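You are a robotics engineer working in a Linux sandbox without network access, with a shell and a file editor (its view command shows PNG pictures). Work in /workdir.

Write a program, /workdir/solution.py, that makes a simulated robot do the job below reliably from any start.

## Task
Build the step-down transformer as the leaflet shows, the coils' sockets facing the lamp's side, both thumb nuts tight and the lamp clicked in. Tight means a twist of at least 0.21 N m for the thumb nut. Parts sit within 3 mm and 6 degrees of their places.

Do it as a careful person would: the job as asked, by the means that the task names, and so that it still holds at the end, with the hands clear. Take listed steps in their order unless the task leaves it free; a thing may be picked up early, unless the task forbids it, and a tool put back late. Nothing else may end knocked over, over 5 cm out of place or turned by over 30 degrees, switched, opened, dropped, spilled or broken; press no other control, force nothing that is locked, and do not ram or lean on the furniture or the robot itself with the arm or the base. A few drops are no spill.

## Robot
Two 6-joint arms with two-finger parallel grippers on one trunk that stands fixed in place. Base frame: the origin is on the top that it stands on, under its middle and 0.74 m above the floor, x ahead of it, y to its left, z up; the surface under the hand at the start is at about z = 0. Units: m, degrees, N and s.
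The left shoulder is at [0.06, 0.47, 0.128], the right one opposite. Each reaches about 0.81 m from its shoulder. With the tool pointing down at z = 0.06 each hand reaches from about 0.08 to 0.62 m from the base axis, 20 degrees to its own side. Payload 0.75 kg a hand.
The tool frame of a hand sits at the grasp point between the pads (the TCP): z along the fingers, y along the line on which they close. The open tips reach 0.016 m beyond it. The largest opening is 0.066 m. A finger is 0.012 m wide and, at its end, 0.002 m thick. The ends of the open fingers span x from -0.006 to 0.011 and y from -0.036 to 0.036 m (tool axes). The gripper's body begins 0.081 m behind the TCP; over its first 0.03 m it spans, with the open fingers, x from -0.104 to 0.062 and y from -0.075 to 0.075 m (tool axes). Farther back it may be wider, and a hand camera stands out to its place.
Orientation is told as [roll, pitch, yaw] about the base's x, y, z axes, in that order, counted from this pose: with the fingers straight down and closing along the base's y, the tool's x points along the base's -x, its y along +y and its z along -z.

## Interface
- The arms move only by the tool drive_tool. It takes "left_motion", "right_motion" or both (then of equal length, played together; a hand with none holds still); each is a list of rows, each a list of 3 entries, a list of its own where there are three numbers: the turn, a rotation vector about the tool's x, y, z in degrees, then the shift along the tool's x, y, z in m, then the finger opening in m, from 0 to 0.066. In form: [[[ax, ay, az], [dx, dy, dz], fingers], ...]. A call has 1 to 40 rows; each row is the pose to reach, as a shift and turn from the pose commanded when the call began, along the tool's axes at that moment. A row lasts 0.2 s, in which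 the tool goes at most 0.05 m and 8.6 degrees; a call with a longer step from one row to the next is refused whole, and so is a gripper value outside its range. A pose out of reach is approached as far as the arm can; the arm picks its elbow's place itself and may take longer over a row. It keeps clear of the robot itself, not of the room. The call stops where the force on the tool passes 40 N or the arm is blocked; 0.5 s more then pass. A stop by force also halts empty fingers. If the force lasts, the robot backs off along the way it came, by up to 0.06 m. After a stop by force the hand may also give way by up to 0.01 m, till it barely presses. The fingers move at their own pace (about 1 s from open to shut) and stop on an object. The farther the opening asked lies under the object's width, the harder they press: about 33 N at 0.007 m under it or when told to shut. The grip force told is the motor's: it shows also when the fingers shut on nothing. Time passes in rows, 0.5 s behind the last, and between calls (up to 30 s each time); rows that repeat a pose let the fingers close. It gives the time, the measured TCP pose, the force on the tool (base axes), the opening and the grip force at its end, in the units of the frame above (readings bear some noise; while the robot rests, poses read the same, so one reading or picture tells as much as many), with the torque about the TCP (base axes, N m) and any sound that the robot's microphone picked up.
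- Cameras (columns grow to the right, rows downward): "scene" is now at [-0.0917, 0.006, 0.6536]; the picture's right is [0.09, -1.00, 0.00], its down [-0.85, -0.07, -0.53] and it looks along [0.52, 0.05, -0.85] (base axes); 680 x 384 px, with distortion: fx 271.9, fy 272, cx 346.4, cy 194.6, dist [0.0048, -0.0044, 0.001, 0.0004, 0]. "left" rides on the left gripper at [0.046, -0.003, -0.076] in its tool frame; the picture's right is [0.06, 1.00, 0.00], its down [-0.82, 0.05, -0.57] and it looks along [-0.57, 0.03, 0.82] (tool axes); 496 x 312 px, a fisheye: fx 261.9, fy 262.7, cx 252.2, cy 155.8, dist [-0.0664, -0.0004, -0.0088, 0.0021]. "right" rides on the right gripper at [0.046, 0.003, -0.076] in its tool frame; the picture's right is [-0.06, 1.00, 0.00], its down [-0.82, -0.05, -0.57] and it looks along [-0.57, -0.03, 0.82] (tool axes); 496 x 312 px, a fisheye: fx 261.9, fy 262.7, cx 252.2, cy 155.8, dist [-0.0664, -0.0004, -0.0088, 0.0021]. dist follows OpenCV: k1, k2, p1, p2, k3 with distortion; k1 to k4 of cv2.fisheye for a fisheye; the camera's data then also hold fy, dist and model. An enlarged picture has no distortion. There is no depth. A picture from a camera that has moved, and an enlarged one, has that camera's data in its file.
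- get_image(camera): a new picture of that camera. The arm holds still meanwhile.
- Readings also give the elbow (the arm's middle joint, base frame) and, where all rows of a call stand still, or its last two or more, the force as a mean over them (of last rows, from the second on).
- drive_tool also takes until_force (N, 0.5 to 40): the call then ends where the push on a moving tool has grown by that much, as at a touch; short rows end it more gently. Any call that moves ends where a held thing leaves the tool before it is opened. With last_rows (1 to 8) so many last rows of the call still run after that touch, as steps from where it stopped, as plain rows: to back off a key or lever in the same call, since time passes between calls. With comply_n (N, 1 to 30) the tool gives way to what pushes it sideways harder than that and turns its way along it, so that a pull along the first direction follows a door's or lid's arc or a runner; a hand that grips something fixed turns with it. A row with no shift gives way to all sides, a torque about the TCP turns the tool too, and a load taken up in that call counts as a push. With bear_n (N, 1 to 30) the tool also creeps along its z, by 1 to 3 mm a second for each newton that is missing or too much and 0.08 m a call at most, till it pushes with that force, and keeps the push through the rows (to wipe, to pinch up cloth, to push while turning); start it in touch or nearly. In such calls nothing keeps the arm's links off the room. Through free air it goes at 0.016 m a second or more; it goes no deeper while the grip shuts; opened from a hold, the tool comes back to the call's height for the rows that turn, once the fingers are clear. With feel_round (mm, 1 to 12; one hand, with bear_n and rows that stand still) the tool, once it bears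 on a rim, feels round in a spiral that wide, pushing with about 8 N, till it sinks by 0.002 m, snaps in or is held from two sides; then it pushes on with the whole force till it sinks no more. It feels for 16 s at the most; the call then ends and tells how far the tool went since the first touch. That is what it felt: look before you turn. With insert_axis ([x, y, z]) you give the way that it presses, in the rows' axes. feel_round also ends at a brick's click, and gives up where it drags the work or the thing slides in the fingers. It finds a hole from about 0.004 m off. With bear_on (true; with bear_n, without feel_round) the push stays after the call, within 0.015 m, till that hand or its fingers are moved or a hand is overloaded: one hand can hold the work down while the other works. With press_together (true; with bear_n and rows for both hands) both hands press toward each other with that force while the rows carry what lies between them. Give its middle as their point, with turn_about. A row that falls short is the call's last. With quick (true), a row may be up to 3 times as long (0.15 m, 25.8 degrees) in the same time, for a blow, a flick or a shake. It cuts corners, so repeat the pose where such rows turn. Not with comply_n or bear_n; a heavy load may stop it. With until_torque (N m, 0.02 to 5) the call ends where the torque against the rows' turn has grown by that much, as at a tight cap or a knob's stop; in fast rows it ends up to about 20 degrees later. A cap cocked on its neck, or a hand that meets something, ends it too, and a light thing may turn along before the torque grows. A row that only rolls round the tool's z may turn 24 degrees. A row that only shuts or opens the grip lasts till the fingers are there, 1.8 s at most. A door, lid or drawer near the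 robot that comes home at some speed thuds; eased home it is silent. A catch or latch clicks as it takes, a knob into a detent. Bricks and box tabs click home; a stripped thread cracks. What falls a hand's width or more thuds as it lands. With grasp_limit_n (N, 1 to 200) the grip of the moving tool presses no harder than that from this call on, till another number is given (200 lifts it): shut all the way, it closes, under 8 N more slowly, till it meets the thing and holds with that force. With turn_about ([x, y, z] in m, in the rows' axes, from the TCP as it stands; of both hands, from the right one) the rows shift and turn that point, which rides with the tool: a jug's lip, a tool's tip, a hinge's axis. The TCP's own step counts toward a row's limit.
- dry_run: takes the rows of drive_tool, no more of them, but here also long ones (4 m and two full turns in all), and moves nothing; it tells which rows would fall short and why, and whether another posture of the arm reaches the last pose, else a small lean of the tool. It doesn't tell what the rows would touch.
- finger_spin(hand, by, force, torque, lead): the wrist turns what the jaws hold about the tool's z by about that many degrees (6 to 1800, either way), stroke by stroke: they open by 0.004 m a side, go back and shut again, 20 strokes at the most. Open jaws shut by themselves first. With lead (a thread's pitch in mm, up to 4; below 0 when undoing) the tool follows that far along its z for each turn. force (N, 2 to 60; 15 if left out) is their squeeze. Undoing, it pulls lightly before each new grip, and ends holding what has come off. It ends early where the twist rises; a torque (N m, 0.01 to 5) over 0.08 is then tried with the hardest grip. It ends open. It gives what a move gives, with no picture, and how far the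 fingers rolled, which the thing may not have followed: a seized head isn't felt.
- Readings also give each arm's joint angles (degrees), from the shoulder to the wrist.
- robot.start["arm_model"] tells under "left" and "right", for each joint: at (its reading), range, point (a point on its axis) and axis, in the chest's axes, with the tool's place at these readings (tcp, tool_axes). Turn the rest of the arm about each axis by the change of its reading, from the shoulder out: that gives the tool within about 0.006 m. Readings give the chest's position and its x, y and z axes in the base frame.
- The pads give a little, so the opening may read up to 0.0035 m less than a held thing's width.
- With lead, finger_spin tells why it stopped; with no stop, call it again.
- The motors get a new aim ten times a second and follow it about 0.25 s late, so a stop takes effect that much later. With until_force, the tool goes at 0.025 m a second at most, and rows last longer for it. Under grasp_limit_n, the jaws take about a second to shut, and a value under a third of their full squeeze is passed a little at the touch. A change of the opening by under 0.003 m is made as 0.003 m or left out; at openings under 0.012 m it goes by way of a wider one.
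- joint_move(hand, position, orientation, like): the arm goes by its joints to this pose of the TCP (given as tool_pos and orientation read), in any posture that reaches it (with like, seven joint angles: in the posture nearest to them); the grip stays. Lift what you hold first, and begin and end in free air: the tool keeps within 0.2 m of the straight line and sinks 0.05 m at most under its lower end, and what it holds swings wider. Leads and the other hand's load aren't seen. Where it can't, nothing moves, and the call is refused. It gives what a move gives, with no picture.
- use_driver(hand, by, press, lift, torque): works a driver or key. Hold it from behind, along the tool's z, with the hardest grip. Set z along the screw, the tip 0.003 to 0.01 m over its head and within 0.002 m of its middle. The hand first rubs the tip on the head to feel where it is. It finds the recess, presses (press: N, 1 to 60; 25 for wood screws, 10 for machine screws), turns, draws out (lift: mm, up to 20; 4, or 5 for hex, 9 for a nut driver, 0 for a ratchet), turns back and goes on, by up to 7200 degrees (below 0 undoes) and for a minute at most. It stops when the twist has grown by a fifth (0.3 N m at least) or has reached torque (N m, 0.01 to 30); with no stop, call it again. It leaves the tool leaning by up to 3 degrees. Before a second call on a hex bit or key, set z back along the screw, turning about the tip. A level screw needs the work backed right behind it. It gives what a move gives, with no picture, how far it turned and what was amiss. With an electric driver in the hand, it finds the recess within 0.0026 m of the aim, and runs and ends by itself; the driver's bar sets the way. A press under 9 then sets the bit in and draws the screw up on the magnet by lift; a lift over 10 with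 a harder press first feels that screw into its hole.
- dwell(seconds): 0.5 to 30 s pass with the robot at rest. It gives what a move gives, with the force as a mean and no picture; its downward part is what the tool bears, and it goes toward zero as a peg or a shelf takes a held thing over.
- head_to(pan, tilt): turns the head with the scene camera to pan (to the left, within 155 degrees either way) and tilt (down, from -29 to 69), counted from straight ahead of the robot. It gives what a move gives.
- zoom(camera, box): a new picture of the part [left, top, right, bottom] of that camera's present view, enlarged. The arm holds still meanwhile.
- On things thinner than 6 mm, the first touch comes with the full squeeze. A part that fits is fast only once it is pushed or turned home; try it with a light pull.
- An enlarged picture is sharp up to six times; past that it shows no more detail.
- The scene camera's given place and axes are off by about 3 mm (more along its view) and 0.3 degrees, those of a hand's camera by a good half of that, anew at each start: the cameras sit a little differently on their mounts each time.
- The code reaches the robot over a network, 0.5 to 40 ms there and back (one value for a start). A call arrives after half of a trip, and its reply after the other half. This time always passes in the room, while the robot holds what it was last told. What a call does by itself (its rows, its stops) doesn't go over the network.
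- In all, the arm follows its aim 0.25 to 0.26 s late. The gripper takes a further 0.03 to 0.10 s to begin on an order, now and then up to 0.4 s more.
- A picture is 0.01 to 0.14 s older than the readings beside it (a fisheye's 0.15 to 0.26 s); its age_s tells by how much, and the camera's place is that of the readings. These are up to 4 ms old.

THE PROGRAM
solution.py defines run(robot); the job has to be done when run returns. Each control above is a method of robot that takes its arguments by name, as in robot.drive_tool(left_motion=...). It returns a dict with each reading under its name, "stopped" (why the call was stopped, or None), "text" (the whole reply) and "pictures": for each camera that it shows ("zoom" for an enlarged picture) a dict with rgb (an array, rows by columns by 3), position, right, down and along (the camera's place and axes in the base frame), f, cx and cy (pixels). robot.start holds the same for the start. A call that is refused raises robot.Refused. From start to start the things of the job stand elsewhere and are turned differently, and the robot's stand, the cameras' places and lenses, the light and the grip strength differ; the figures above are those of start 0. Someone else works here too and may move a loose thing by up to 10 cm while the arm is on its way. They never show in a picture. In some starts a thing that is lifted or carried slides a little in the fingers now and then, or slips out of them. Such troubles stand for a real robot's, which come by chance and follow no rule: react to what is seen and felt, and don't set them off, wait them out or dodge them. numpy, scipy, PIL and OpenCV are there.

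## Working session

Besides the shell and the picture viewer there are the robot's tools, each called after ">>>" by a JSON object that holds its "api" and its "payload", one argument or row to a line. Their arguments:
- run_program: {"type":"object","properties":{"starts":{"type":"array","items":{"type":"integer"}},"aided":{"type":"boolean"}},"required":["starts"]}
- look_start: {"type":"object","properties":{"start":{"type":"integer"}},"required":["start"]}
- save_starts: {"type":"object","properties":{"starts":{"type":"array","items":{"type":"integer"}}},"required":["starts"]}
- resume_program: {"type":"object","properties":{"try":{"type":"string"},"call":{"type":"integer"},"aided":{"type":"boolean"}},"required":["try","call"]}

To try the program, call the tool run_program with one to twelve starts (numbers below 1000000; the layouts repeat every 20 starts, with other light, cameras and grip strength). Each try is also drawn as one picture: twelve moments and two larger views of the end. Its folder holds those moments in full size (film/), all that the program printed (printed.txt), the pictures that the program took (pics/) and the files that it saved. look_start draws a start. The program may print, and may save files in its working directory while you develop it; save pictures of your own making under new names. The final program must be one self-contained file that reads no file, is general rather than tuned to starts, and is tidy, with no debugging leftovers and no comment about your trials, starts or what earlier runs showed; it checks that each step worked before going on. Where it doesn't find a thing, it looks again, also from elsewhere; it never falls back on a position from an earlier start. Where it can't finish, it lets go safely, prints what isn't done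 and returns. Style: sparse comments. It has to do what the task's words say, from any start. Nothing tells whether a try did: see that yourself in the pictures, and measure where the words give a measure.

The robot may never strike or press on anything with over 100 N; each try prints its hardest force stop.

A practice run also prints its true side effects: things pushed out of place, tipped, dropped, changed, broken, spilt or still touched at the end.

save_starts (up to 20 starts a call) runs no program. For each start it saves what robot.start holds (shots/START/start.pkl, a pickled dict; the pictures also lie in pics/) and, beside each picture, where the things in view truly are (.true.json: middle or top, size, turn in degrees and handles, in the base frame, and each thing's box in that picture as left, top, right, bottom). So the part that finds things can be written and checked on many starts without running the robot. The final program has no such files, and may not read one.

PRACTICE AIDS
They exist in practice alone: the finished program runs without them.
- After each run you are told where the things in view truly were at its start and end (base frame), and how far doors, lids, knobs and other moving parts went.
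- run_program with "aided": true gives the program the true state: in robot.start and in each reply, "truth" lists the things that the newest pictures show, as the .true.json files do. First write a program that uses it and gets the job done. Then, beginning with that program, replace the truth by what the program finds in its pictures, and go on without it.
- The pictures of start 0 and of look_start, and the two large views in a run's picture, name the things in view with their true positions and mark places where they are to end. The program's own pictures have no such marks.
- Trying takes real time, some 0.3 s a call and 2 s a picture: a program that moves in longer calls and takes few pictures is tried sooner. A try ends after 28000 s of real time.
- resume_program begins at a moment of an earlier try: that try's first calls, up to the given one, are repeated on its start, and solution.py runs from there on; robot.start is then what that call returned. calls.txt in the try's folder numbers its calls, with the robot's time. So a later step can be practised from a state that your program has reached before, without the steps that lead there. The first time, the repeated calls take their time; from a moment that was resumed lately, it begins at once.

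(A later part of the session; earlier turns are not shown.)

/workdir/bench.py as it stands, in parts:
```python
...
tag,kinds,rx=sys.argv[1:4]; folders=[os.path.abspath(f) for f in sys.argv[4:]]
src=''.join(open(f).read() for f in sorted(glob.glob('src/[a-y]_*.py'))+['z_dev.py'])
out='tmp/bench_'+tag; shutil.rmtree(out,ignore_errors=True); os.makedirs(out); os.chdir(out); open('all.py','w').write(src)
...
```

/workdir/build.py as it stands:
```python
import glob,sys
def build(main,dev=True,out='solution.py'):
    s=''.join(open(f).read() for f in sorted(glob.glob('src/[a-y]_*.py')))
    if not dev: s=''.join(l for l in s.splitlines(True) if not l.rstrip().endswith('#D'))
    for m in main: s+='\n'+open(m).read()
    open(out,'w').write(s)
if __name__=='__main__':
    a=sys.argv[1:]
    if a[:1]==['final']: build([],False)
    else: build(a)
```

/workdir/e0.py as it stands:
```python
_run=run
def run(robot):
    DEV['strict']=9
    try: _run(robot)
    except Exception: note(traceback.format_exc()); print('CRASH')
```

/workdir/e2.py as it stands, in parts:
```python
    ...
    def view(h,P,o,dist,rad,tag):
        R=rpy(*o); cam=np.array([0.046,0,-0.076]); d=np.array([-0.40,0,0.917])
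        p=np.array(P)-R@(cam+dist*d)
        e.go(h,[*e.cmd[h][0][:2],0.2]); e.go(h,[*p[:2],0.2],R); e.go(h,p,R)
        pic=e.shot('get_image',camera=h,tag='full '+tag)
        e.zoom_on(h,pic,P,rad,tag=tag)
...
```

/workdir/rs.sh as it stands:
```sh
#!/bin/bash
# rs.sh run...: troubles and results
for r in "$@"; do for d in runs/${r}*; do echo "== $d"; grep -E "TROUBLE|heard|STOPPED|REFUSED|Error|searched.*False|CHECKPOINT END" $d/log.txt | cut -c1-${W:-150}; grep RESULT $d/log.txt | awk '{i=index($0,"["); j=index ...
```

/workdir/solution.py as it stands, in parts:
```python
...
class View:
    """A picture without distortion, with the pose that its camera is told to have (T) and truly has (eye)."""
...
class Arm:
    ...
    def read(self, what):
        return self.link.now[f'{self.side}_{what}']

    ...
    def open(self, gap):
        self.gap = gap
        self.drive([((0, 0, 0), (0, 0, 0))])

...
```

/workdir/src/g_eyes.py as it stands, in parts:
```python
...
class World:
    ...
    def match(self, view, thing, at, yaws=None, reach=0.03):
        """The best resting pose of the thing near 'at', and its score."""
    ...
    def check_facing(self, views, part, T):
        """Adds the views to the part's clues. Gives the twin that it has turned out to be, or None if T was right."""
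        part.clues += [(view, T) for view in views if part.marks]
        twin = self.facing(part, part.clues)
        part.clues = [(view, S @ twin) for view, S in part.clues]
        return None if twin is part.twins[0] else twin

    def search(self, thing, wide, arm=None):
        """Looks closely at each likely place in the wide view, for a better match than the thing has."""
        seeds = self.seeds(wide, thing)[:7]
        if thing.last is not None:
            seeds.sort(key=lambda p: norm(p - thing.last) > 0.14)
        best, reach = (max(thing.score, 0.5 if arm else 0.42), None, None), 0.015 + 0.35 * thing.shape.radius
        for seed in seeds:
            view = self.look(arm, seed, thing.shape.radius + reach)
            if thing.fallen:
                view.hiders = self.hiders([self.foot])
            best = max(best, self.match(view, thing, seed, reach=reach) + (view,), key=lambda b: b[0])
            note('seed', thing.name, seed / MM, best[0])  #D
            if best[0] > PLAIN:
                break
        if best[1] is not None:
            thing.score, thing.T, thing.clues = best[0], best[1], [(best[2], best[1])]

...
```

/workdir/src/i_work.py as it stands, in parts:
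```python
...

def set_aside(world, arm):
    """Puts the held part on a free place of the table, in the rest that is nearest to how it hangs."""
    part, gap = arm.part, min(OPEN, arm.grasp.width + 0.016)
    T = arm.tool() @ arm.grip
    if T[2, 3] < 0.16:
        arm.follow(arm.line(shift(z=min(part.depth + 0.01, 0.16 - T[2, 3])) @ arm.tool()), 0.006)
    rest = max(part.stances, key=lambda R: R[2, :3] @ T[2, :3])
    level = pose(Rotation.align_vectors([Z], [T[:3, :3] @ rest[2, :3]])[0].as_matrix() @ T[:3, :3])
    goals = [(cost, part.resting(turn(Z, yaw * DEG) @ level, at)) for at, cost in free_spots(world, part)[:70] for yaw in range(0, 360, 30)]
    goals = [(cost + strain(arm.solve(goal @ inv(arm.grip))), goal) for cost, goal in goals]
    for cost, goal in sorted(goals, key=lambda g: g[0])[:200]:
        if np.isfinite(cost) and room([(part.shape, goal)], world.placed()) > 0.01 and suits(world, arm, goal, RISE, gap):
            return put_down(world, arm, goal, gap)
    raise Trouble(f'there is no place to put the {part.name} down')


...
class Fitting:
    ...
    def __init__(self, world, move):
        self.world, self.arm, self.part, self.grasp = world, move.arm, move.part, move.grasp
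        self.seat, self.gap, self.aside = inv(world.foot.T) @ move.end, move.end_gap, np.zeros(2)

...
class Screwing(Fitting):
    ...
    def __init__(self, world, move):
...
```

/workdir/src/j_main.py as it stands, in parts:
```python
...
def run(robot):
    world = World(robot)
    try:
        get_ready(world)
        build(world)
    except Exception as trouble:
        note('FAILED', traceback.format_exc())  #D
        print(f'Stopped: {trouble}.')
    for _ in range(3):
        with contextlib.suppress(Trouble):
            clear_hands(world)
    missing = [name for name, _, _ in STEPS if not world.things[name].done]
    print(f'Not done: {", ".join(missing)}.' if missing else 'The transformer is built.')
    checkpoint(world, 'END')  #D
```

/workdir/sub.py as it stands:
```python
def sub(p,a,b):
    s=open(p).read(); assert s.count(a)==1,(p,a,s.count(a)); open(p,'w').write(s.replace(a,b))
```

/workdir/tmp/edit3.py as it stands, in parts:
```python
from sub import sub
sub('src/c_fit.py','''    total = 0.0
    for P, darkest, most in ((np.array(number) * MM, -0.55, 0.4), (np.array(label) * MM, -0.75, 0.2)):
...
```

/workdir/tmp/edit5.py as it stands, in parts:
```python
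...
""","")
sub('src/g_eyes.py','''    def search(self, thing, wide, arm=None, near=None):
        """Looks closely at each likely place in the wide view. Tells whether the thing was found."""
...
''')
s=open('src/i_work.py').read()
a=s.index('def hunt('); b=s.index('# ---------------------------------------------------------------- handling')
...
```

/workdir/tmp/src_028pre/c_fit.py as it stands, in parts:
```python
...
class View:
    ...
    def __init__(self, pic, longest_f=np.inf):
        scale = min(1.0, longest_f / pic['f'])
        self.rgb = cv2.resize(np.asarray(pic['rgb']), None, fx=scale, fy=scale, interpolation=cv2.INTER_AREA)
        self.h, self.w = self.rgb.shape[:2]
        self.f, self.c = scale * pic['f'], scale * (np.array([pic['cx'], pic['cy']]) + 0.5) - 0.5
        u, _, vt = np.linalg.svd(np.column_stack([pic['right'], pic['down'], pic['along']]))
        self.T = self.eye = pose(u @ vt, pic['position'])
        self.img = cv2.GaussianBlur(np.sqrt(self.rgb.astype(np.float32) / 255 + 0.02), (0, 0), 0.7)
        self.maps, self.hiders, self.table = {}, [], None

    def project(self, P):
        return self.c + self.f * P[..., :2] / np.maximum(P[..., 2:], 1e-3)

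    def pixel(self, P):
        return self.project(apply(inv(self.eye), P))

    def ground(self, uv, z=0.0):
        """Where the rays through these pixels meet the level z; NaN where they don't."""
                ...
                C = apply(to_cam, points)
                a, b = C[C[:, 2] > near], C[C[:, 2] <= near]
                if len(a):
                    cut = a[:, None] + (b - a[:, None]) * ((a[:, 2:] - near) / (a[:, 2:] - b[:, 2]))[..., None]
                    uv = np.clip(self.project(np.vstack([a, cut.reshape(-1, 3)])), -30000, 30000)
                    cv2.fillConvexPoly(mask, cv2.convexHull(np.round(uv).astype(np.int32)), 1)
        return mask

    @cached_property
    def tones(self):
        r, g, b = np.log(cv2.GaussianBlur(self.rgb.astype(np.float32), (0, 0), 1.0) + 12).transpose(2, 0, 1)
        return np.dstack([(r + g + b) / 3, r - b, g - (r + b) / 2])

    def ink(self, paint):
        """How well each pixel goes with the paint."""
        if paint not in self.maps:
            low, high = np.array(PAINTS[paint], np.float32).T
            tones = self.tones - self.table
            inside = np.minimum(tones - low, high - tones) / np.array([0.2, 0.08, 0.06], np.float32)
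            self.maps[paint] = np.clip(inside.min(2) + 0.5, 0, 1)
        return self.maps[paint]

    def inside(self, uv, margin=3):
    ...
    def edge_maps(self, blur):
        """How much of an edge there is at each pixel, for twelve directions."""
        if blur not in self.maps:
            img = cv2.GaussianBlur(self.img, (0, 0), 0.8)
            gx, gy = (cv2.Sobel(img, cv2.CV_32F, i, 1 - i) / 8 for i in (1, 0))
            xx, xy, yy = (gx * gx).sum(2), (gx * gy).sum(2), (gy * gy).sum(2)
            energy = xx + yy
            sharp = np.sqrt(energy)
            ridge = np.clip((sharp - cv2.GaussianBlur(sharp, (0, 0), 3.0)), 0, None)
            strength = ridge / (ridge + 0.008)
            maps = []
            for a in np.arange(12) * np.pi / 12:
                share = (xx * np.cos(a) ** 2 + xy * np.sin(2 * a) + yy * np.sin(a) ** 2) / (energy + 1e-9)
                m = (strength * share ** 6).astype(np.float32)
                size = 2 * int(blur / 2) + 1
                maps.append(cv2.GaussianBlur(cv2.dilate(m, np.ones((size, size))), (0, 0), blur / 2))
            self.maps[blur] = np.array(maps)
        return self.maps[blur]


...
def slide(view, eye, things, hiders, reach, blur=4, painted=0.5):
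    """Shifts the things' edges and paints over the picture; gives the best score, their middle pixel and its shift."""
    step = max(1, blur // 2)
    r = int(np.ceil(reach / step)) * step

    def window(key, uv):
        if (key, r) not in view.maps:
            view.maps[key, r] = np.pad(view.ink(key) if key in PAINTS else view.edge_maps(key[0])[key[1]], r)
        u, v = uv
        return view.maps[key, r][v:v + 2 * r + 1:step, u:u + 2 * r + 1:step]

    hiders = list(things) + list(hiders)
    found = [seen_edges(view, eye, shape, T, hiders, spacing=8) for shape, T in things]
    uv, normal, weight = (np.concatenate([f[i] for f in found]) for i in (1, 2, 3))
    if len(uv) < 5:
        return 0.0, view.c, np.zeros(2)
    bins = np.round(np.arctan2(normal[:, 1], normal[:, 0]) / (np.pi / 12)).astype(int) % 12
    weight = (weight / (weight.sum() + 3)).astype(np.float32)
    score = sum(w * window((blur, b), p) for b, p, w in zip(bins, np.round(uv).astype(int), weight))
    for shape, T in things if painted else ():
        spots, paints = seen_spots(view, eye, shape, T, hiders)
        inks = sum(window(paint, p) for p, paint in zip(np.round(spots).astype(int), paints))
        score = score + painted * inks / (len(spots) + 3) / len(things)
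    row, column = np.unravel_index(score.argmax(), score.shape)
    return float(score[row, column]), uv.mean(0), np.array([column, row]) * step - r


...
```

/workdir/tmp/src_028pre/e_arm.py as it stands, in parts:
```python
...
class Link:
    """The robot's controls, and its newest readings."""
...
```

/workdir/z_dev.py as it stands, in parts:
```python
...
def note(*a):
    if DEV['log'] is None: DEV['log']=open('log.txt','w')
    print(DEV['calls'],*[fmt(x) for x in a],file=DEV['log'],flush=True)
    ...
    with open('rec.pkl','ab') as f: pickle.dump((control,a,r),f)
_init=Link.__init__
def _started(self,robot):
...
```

>>> {"api": "run_program", "payload": {
  "starts": [20,21,22,23,24,25,26,27,28,29,30,31],
  "aided": true
}}

```text
start 20: the simulator could not run this start; take another

start 21: the program ran to its end; ended at 1013 s after 460 calls; force stops 0; side effects: none; picture: runs/028_start21/film.png
truly, at the start (base frame, m): horseshoe core middle [0.098, 0.068, 0.038], turned 133.0 degrees; red coil middle [0.296, 0.284, 0.025], turned 140.0 degrees; blue coil middle [0.321, -0.335, 0.025], turned -51.0 degrees; core yoke middle [0.263, -0.107, 0.01], turned -98.0 degrees; clamp bar middle [0.145, 0.25, 0.005], turned 69.0 degrees; thumb nut middle [0.149, -0.101, 0.009], turned -15.0 degrees; thumb nut middle [0.355, -0.19, 0.009], turned 157.0 degrees; plug-in lamp middle [0.429, -0.209, 0.014], turned 128.0 degrees; transformer foot middle [0.295, 0.1, 0.066], turned -90.0 degrees; leaflet middle [0.564, 0.147, 0.133], turned -88.0 degrees; green coil middle [0.37, 0.4, 0.025], turned -82.0 degrees
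truly, at the end (base frame, m): horseshoe core middle [0.31, 0.1, 0.054], turned 90.0 degrees; red coil middle [0.311, 0.135, 0.061], turned -90.0 degrees; blue coil middle [0.311, 0.065, 0.061], turned -90.0 degrees; core yoke middle [0.311, 0.1, 0.102], turned -90.0 degrees; clamp bar middle [0.31, 0.1, 0.117], turned 90.0 degrees; thumb nut middle [0.31, 0.182, 0.131], turned -138.0 degrees; thumb nut middle [0.31, 0.018, 0.131], turned 27.0 degrees; plug-in lamp middle [0.258, 0.04, 0.038], turned -173.0 degrees; green coil middle [0.37, 0.4, 0.025], turned -82.0 degrees
The transformer is built.

start 22: the program did not end by itself; ended at 361 s after 109 calls; force stops 0; side effects: none; picture: runs/028_start22/film.png
truly, at the start (base frame, m): horseshoe core middle [0.197, 0.008, 0.038], turned 30.0 degrees; red coil middle [0.473, 0.052, 0.025], turned -28.0 degrees; blue coil middle [0.178, -0.174, 0.025], turned 16.0 degrees; core yoke middle [0.609, -0.289, 0.01], turned 125.0 degrees; clamp bar middle [0.298, 0.25, 0.005], turned 97.0 degrees; thumb nut middle [0.282, -0.199, 0.009], turned -47.0 degrees; thumb nut middle [0.094, -0.195, 0.009], turned 146.0 degrees; plug-in lamp middle [0.197, -0.088, 0.014], turned 94.0 degrees; transformer foot middle [0.345, -0.05, 0.066], turned -90.0 degrees; green coil middle [0.42, 0.25, 0.025], turned -82.0 degrees; leaflet middle [0.633, 0.0, 0.133], turned -89.0 degrees
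truly, at the end (base frame, m): horseshoe core middle [0.36, -0.05, 0.054], turned 90.0 degrees; red coil middle [0.473, 0.052, 0.025], turned -28.0 degrees; blue coil middle [0.178, -0.174, 0.025], turned 16.0 degrees; core yoke middle [0.609, -0.289, 0.01], turned 125.0 degrees; clamp bar middle [0.298, 0.25, 0.005], turned 97.0 degrees; thumb nut middle [0.282, -0.199, 0.009], turned -47.0 degrees; thumb nut middle [0.094, -0.195, 0.009], turned 146.0 degrees; plug-in lamp middle [0.197, -0.088, 0.014], turned 94.0 degrees; green coil middle [0.42, 0.25, 0.025], turned -82.0 degrees

start 23: the program did not end by itself; ended at 460 s after 180 calls; force stops 0; side effects: none; picture: runs/028_start23/film.png
truly, at the start (base frame, m): horseshoe core middle [0.319, 0.232, 0.038], turned -174.0 degrees; red coil middle [0.123, 0.332, 0.025], turned -158.0 degrees; blue coil middle [0.231, -0.153, 0.025], turned 152.0 degrees; core yoke middle [0.451, 0.139, 0.01], turned 117.0 degrees; clamp bar middle [0.11, 0.155, 0.005], turned 45.0 degrees; thumb nut middle [0.376, -0.171, 0.009], turned 48.0 degrees; thumb nut middle [0.371, -0.302, 0.009], turned 10.0 degrees; plug-in lamp middle [0.402, -0.11, 0.014], turned -39.0 degrees; transformer foot middle [0.345, 0.05, 0.066], turned -90.0 degrees; green coil middle [0.42, 0.35, 0.025], turned -82.0 degrees; leaflet middle [0.615, 0.116, 0.133], turned -90.0 degrees
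truly, at the end (base frame, m): horseshoe core middle [0.36, 0.05, 0.054], turned 90.0 degrees; red coil middle [0.36, 0.085, 0.061], turned -90.0 degrees; blue coil middle [0.361, 0.015, 0.061], turned -90.0 degrees; core yoke middle [0.451, 0.139, 0.01], turned 117.0 degrees; clamp bar middle [0.11, 0.155, 0.005], turned 45.0 degrees; thumb nut middle [0.376, -0.171, 0.009], turned 48.0 degrees; thumb nut middle [0.371, -0.302, 0.009], turned 10.0 degrees; plug-in lamp middle [0.402, -0.11, 0.014], turned -39.0 degrees; transformer foot middle [0.345, 0.05, 0.066], turned -90.0 degrees; leaflet middle [0.615, 0.116, 0.133], turned -90.0 degrees; green coil middle [0.42, 0.35, 0.025], turned -82.0 degrees

start 24: the simulator could not run this start; take another

start 25: the simulator could not run this start; take another

start 26: the program did not end by itself; ended at 60 s after 37 calls; force stops 0; side effects: none; picture: runs/028_start26/film.png
truly, at the start (base frame, m): horseshoe core middle [0.068, 0.193, 0.038], turned -67.0 degrees; red coil middle [-0.024, 0.127, 0.025], turned -1.0 degrees; blue coil middle [0.243, -0.262, 0.025], turned -14.0 degrees; core yoke middle [0.071, -0.186, 0.01], turned 126.0 degrees; clamp bar middle [0.244, 0.103, 0.005], turned -86.0 degrees; thumb nut middle [0.139, -0.285, 0.009], turned 151.0 degrees; thumb nut middle [0.365, -0.252, 0.009], turned -82.0 degrees; plug-in lamp middle [0.062, -0.312, 0.014], turned -146.0 degrees; leaflet middle [0.429, 0.005, 0.133], turned -92.0 degrees; transformer foot middle [0.145, 0.0, 0.066], turned -90.0 degrees; green coil middle [0.22, 0.3, 0.025], turned -82.0 degrees
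truly, at the end (base frame, m): horseshoe core middle [0.068, 0.193, 0.038], turned -67.0 degrees; red coil middle [-0.024, 0.127, 0.025], turned -1.0 degrees; blue coil middle [0.243, -0.262, 0.025], turned -14.0 degrees; core yoke middle [0.071, -0.186, 0.01], turned 126.0 degrees; clamp bar middle [0.244, 0.103, 0.005], turned -86.0 degrees; thumb nut middle [0.139, -0.285, 0.009], turned 151.0 degrees; thumb nut middle [0.365, -0.252, 0.009], turned -82.0 degrees; plug-in lamp middle [0.062, -0.312, 0.014], turned -146.0 degrees; leaflet middle [0.429, 0.005, 0.133], turned -92.0 degrees; transformer foot middle [0.145, 0.0, 0.066], turned -90.0 degrees; green coil middle [0.22, 0.3, 0.025], turned -82.0 degrees

start 27: the program did not end by itself; ended at 97 s after 40 calls; force stops 0; side effects: none; picture: runs/028_start27/film.png
truly, at the start (base frame, m): horseshoe core middle [0.415, 0.069, 0.038], turned -151.0 degrees; red coil middle [0.172, 0.077, 0.025], turned 165.0 degrees; blue coil middle [0.385, -0.342, 0.025], turned -40.0 degrees; core yoke middle [0.136, -0.029, 0.01], turned -169.0 degrees; clamp bar middle [0.182, 0.264, 0.005], turned -46.0 degrees; thumb nut middle [0.535, -0.206, 0.009], turned -110.0 degrees; thumb nut middle [0.37, -0.188, 0.009], turned -13.0 degrees; plug-in lamp middle [0.258, -0.174, 0.014], turned 62.0 degrees; transformer foot middle [0.295, 0.05, 0.066], turned -90.0 degrees; green coil middle [0.37, 0.35, 0.025], turned -82.0 degrees; leaflet middle [0.578, 0.096, 0.133], turned -91.0 degrees
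truly, at the end (base frame, m): horseshoe core middle [0.415, 0.069, 0.038], turned -151.0 degrees; red coil middle [0.172, 0.077, 0.025], turned 165.0 degrees; blue coil middle [0.385, -0.342, 0.025], turned -40.0 degrees; core yoke middle [0.136, -0.029, 0.01], turned -169.0 degrees; clamp bar middle [0.182, 0.264, 0.005], turned -46.0 degrees; thumb nut middle [0.535, -0.206, 0.009], turned -110.0 degrees; thumb nut middle [0.37, -0.188, 0.009], turned -13.0 degrees; plug-in lamp middle [0.258, -0.174, 0.014], turned 62.0 degrees; transformer foot middle [0.295, 0.05, 0.066], turned -90.0 degrees; green coil middle [0.37, 0.35, 0.025], turned -82.0 degrees; leaflet middle [0.578, 0.096, 0.133], turned -91.0 degrees

start 28: the program ran to its end; ended at 1018 s after 449 calls; force stops 0; side effects: none; picture: runs/028_start28/film.png
truly, at the start (base frame, m): horseshoe core middle [0.333, 0.294, 0.038], turned -66.0 degrees; red coil middle [0.449, 0.212, 0.025], turned -111.0 degrees; blue coil middle [0.201, -0.314, 0.025], turned -133.0 degrees; core yoke middle [0.119, -0.037, 0.01], turned -143.0 degrees; clamp bar middle [0.141, 0.28, 0.005], turned 87.0 degrees; thumb nut middle [0.462, -0.053, 0.009], turned -26.0 degrees; thumb nut middle [0.365, -0.259, 0.009], turned -76.0 degrees; plug-in lamp middle [0.452, 0.057, 0.014], turned -105.0 degrees; transformer foot middle [0.345, 0.05, 0.066], turned -90.0 degrees; green coil middle [0.42, 0.35, 0.025], turned -82.0 degrees; leaflet middle [0.621, 0.052, 0.133], turned -90.0 degrees
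truly, at the end (base frame, m): horseshoe core middle [0.36, 0.05, 0.054], turned -90.0 degrees; red coil middle [0.361, 0.085, 0.061], turned -90.0 degrees; blue coil middle [0.361, 0.015, 0.061], turned -90.0 degrees; core yoke middle [0.36, 0.049, 0.102], turned -90.0 degrees; clamp bar middle [0.359, 0.051, 0.117], turned 90.0 degrees; thumb nut middle [0.36, 0.132, 0.131], turned 5.0 degrees; thumb nut middle [0.36, -0.032, 0.131], turned 48.0 degrees; plug-in lamp middle [0.308, -0.01, 0.038], turned -172.0 degrees; green coil middle [0.42, 0.35, 0.025], turned -82.0 degrees
The transformer is built.

start 29: the simulator could not run this start; take another

start 30: the program ran to its end; ended at 1035 s after 452 calls; force stops 0; side effects: none; picture: runs/028_start30/film.png
truly, at the start (base frame, m): horseshoe core middle [0.145, 0.073, 0.038], turned -87.0 degrees; red coil middle [0.291, 0.264, 0.025], turned 123.0 degrees; blue coil middle [0.141, -0.068, 0.025], turned 97.0 degrees; core yoke middle [0.36, 0.12, 0.01], turned 58.0 degrees; clamp bar middle [0.046, 0.247, 0.005], turned 77.0 degrees; thumb nut middle [0.228, -0.269, 0.009], turned 124.0 degrees; thumb nut middle [0.395, -0.218, 0.009], turned 71.0 degrees; plug-in lamp middle [0.262, -0.157, 0.014], turned -127.0 degrees; transformer foot middle [0.245, 0.05, 0.066], turned -90.0 degrees; leaflet middle [0.529, 0.068, 0.133], turned -90.0 degrees; green coil middle [0.32, 0.35, 0.025], turned -82.0 degrees
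truly, at the end (base frame, m): horseshoe core middle [0.261, 0.05, 0.054], turned -90.0 degrees; red coil middle [0.261, 0.085, 0.061], turned -90.0 degrees; blue coil middle [0.26, 0.015, 0.061], turned -90.0 degrees; core yoke middle [0.26, 0.05, 0.102], turned 90.0 degrees; clamp bar middle [0.261, 0.05, 0.117], turned 90.0 degrees; thumb nut middle [0.26, -0.032, 0.131], turned -85.0 degrees; thumb nut middle [0.26, 0.132, 0.131], turned 113.0 degrees; plug-in lamp middle [0.208, -0.01, 0.038], turned -124.0 degrees; green coil middle [0.32, 0.35, 0.025], turned -82.0 degrees
The transformer is built.

start 31: the program did not end by itself; ended at 115 s after 32 calls; force stops 0; side effects: none; picture: runs/028_start31/film.png
truly, at the start (base frame, m): horseshoe core middle [0.214, 0.061, 0.038], turned -160.0 degrees; red coil middle [0.387, 0.231, 0.025], turned 98.0 degrees; blue coil middle [0.164, -0.077, 0.025], turned 146.0 degrees; core yoke middle [0.398, -0.276, 0.01], turned 16.0 degrees; clamp bar middle [0.1, 0.273, 0.005], turned -134.0 degrees; thumb nut middle [0.444, -0.082, 0.009], turned -160.0 degrees; thumb nut middle [0.163, -0.165, 0.009], turned 96.0 degrees; plug-in lamp middle [0.381, -0.101, 0.014], turned -16.0 degrees; transformer foot middle [0.345, 0.05, 0.066], turned -90.0 degrees; green coil middle [0.42, 0.35, 0.025], turned -82.0 degrees; leaflet middle [0.628, 0.012, 0.133], turned -88.0 degrees
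truly, at the end (base frame, m): horseshoe core middle [0.214, 0.061, 0.038], turned -160.0 degrees; red coil middle [0.387, 0.231, 0.025], turned 98.0 degrees; blue coil middle [0.164, -0.077, 0.025], turned 146.0 degrees; core yoke middle [0.398, -0.276, 0.01], turned 16.0 degrees; clamp bar middle [0.1, 0.273, 0.005], turned -134.0 degrees; thumb nut middle [0.444, -0.082, 0.009], turned -160.0 degrees; thumb nut middle [0.163, -0.165, 0.009], turned 96.0 degrees; plug-in lamp middle [0.381, -0.101, 0.014], turned -16.0 degrees; transformer foot middle [0.345, 0.05, 0.066], turned -90.0 degrees; green coil middle [0.42, 0.35, 0.025], turned -82.0 degrees; leaflet middle [0.628, 0.012, 0.133], turned -88.0 degrees
```

```bash
cd /workdir && ls -d runs/028*; for d in runs/028_start{22,23,26,27,31}; do echo "== $d"; ls $d | grep -v "^s[0-9]" | tr '\n' ' '; echo; echo "-- printed:"; tail -5 $d/printed.txt | cut -c1-300; echo "-- log:"; tail -3 $d/log.txt | cut -c1-250; echo "-- calls:"; tail -3 $d/calls.txt | cut -c1-250; stat -c '%y' $d/log.txt; done; df -h /workdir /tmp; free -m; du -sh runs
```

```text
runs/028_start20
runs/028_start21
runs/028_start22
runs/028_start23
runs/028_start24
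runs/028_start25
runs/028_start26
runs/028_start27
runs/028_start28
runs/028_start29
runs/028_start30
runs/028_start31
== runs/028_start22
calls.txt cases.pkl film film.png log.txt pics printed.txt rec.pkl solution.py state_107.pkl state_55.pkl state_71.pkl state_72.pkl state_90.pkl 
-- printed:
-- log:
107 RESULT core 0.87 [-0.4 0.3 -0.3 0 -0.1 -0.1] (([360 -50 54] 90.00 0)) (([345 -50 66] -90.00 0))
107 CHECKPOINT red coil t=293 real=1785
107 route 46 0.00 12.11 25.00
-- calls:
107 294.0 s zoom
108 328.5 s drive_tool
109 361.5 s drive_tool
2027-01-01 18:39:13.044842994 +0000
== runs/028_start23
calls.txt cases.pkl film film.png log.txt pics printed.txt rec.pkl solution.py state_130.pkl state_146.pkl state_162.pkl state_54.pkl state_69.pkl state_87.pkl 
-- printed:
-- log:
174 settle [0 0.3 0.5 0 0 0.1]
175 press 49.00 0 [0 0 0] [0.2 -0.7 47.6 -0.1 -0.2 0.2] (1.80 2.00 1.10)
176 press -3.00 0 [0 0 0] [1 0.3 0.2 0.1 -0.4 0.1] (1.40 1.30 4.90)
-- calls:
178 459.1 s drive_tool
179 459.3 s zoom
180 459.6 s zoom
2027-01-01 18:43:43.024831460 +0000
== runs/028_start26
calls.txt cases.pkl film film.png log.txt pics printed.txt rec.pkl solution.py 
-- printed:
-- log:
32 route 1 0.00 25.00 25.00
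35 sight left 0.85 602.27 [-0.6 0.8 0.7 0 -0.1 0.1]
35 route 0 0.00 25.00 25.00
-- calls:
35 56.9 s zoom
36 60.0 s drive_tool
37 60.4 s zoom
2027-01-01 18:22:25.016886058 +0000
== runs/028_start27
calls.txt cases.pkl film film.png log.txt pics printed.txt rec.pkl solution.py 
-- printed:
-- log:
36 route 0 0.00 25.00 25.00
38 route 0 0.00 40.00 40.00
40 sight right 0.87 598.08 [9.6 -5.9 0.9 -0.9 0.6 3.3]
-- calls:
38 62.4 s drive_tool
39 96.5 s drive_tool
40 96.9 s zoom
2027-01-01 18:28:33.272870326 +0000
== runs/028_start31
calls.txt cases.pkl film film.png log.txt pics printed.txt rec.pkl solution.py 
-- printed:
-- log:
29 route 4 0.05 25.00 25.00
31 sight left 0.81 630.52 [-0.7 1 0.2 -0.4 0.2 0]
31 route 1 0.00 25.00 25.00
-- calls:
30 107.8 s drive_tool
31 108.1 s zoom
32 114.9 s drive_tool
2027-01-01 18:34:06.216856102 +0000
Filesystem      Size  Used Avail Use% Mounted on
/dev/vda        252G  7.8G   74G  10% /
/dev/vda        252G  7.8G   74G  10% /
               total        used        free      shared  buff/cache   available
Mem:            3984         300        3759          13          95        3683
Swap:              0           0           0
5.7G	runs
```

```bash
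cd /workdir && ./rs.sh 028; ps aux --sort=-%mem | head -8 | cut -c1-200
```

```text
== runs/028_start20

== runs/028_start21
453 TEXT drive_tool heard: snap
460 CHECKPOINT END t=1013 real=2691
core:0.90(0.5 0.4 -0.6) red:0.82(1.2 0.6 -0.3) blue:0.81(-0.4 1 -0.4) yoke:0.90(-0.5 0 0.7) clamp:0.87(-0.3 -0.9 0.7) left:0.73(0.2 -0.3 -0.2) right:0.74(0.3 -0.2 -0.8) lamp:0.83(0.1 0 0.1) 
== runs/028_start22
72 STOPPED drive_tool stopped in row 6 (right hand): the held thing left the tool; the commanded pose is now the measured one
72 TROUBLE the right arm was stopped: stopped in row 6 (right hand): the held thing left the tool; the commanded pose is now the measured one
core:0.87(-0.4 0.3 -0.3) 
== runs/028_start23
core:0.88(0.1 0.2 -0.6) red:0.75(0.9 -0.1 -0.5) 
== runs/028_start24

== runs/028_start25

== runs/028_start26

== runs/028_start27

== runs/028_start28
214 searched lamp 0.00 False (([452 57 14] -105.00 90))
238 searched lamp 0.00 False (([452 57 14] -105.00 90))
315 searched lamp 0.00 False (([452 57 14] -105.00 90))
390 searched lamp 0.00 False (([452 57 14] -105.00 90))
442 TEXT drive_tool heard: snap
449 CHECKPOINT END t=1018 real=2690
core:0.87(0.2 0.4 -0.5) red:0.77(0.8 1 -0.4) blue:0.79(-1 1 -0.3) yoke:0.82(0.7 0.6 -0.9) clamp:0.88(-1.1 -1.1 -0.2) left:0.69(-0.2 0.4 0) right:0.70(0.3 0.6 -0.2) lamp:0.79(0 -0.1 0.6) 
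== runs/028_start29

== runs/028_start30
444 TEXT drive_tool heard: snap
452 CHECKPOINT END t=1035 real=2683
core:0.86(0.6 0.3 -0.5) red:0.79(0.9 0.5 -0.4) blue:0.72(-0.4 -0.4 -0.3) yoke:0.85(0.2 0.3 -0.2) clamp:0.87(-0.1 1 0.1) left:0.74(-0.2 -0.4 -0.8) right:0.73(0.1 -0.7 -0.5) lamp:0.82(0.2 -0.2 0.7) 
== runs/028_start31

USER       PID %CPU %MEM    VSZ   RSS TTY      STAT START   TIME COMMAND
root         1  0.4  0.3  66436 14324 ?        S<Ll 11:25   2:03 /process_api --firecracker-init --addr 0.0.0.0:2024 --max-ws-buffer-size 32768 --block-local-connections --log-vsock-port 5002 --contro
agent    12891  0.0  0.1   7112  4232 ?        R    19:17   0:00 ps aux --sort=-%mem
agent      450  0.0  0.0   6136  3632 ?        Ss   11:25   0:00 bash /dev/fd/3
agent    12839  0.0  0.0   6136  3380 ?        S    19:17   0:00 bash /dev/fd/3
agent    12893  0.0  0.0   7696  3336 ?        S    19:17   0:00 cut -c1-200
agent    12892  0.0  0.0   7696  3272 ?        S    19:17   0:00 head -8
```

```bash
cd /workdir && cat > tmp/edit6.py <<'EOF'
from sub import sub
sub('src/i_work.py','''            try:
                set_aside(world, arm)
            except Trouble as trouble:
                note('TROUBLE aside', trouble)  #D
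''','''            with contextlib.suppress(Trouble):
                set_aside(world, arm)
''')
sub('z_dev.py',"_init=Link.__init__","def _raised(self,*a): note('raise',*a); Exception.__init__(self,*a)\nTrouble.__init__=_raised\n_init=Link.__init__")
EOF
./py tmp/edit6.py; time ./py memrun.py runs/028_start21
```

```text
libs 44
module 92
None rss 732 peak 732 cpu 10
core rss 733 peak 766 cpu 16
red coil rss 764 peak 789 cpu 23
blue coil rss 836 peak 865 cpu 27
yoke rss 913 peak 938 cpu 30
clamp bar rss 920 peak 980 cpu 33
left thumb nut rss 921 peak 980 cpu 37
right thumb nut rss 921 peak 980 cpu 41
right thumb nut rss 921 peak 980 cpu 42
lamp rss 921 peak 980 cpu 46
The transformer is built.
peak 980 cpu 54
real	0m54.362s
user	0m53.712s
sys	0m0.555s
```

```bash
cd /workdir && cat > tmp/edit7.py <<'EOF'
from sub import sub
sub('src/c_fit.py','''        self.img = cv2.GaussianBlur(np.sqrt(self.rgb.astype(np.float32) / 255 + 0.02), (0, 0), 0.7)
        self.maps, self.hiders, self.table = {}, [], None
''','''        self.maps, self.hiders, self.table = {}, [], None

    def shed(self):
        """Frees the memory of all that was worked out from the picture."""
        self.maps = {}
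        for name in ('img', 'tones'):
            vars(self).pop(name, None)
        return self
''')
sub('src/c_fit.py','''    @cached_property
    def tones(self):
''','''    @cached_property
    def img(self):
        return cv2.GaussianBlur(np.sqrt(self.rgb.astype(np.float32) / 255 + 0.02), (0, 0), 0.7)

    @cached_property
    def tones(self):
''')
sub('src/c_fit.py','''"""How much of an edge there is at each pixel, for twelve directions."""''','''"""How much of an edge there is at each pixel, from 0 to 255, for twelve directions."""''')
sub('src/c_fit.py','''                maps.append(cv2.GaussianBlur(cv2.dilate(m, np.ones((size, size))), (0, 0), blur / 2))
            self.maps[blur] = np.array(maps)
''','''                m = cv2.GaussianBlur(cv2.dilate(m, np.ones((size, size))), (0, 0), blur / 2)
                maps.append(cv2.convertScaleAbs(m, alpha=255))
            self.maps[blur] = maps
''')
sub('src/c_fit.py',"weight = (weight / (weight.sum() + 3)).astype(np.float32)","weight = (weight / (weight.sum() + 3) / 255).astype(np.float32)")
sub('src/g_eyes.py',"part.clues += [(view, T) for view in views if part.marks]","part.clues += [(view.shed(), T) for view in views if part.marks]")
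sub('src/g_eyes.py',"thing.score, thing.T, thing.clues = best[0], best[1], [(best[2], best[1])]","thing.score, thing.T, thing.clues = best[0], best[1], [(best[2], best[1])]")
sub('src/g_eyes.py',"best = max(best, self.match(view, thing, seed, reach=reach) + (view,), key=lambda b: b[0])","best = max(best, self.match(view, thing, seed, reach=reach) + (view.shed(),), key=lambda b: b[0])")
EOF
./py tmp/edit7.py; time ./py memrun.py runs/028_start21; python3 -c "import numpy,cv2;print(numpy.__version__,cv2.__version__,cv2.getNumThreads())"
```

```text
libs 44
module 92
None rss 149 peak 170 cpu 10
core rss 155 peak 170 cpu 16
red coil rss 155 peak 170 cpu 23
blue coil rss 158 peak 170 cpu 26
yoke rss 150 peak 170 cpu 29
clamp bar rss 156 peak 172 cpu 32
left thumb nut rss 156 peak 173 cpu 36
right thumb nut rss 156 peak 173 cpu 39
right thumb nut rss 156 peak 173 cpu 40
lamp rss 152 peak 173 cpu 45
The transformer is built.
peak 173 cpu 52
2.3.5 4.12.0 2
real	0m52.346s
user	0m52.051s
sys	0m0.296s
```

```bash
cd /workdir
rm -rf runs/028_start{20,22,23,24,25,26,27,29,31}/pics; python3 build.py z_dev.py e0.py; python3 -c "import ast;ast.parse(open('solution.py').read())"
```

```text
(no output)
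```

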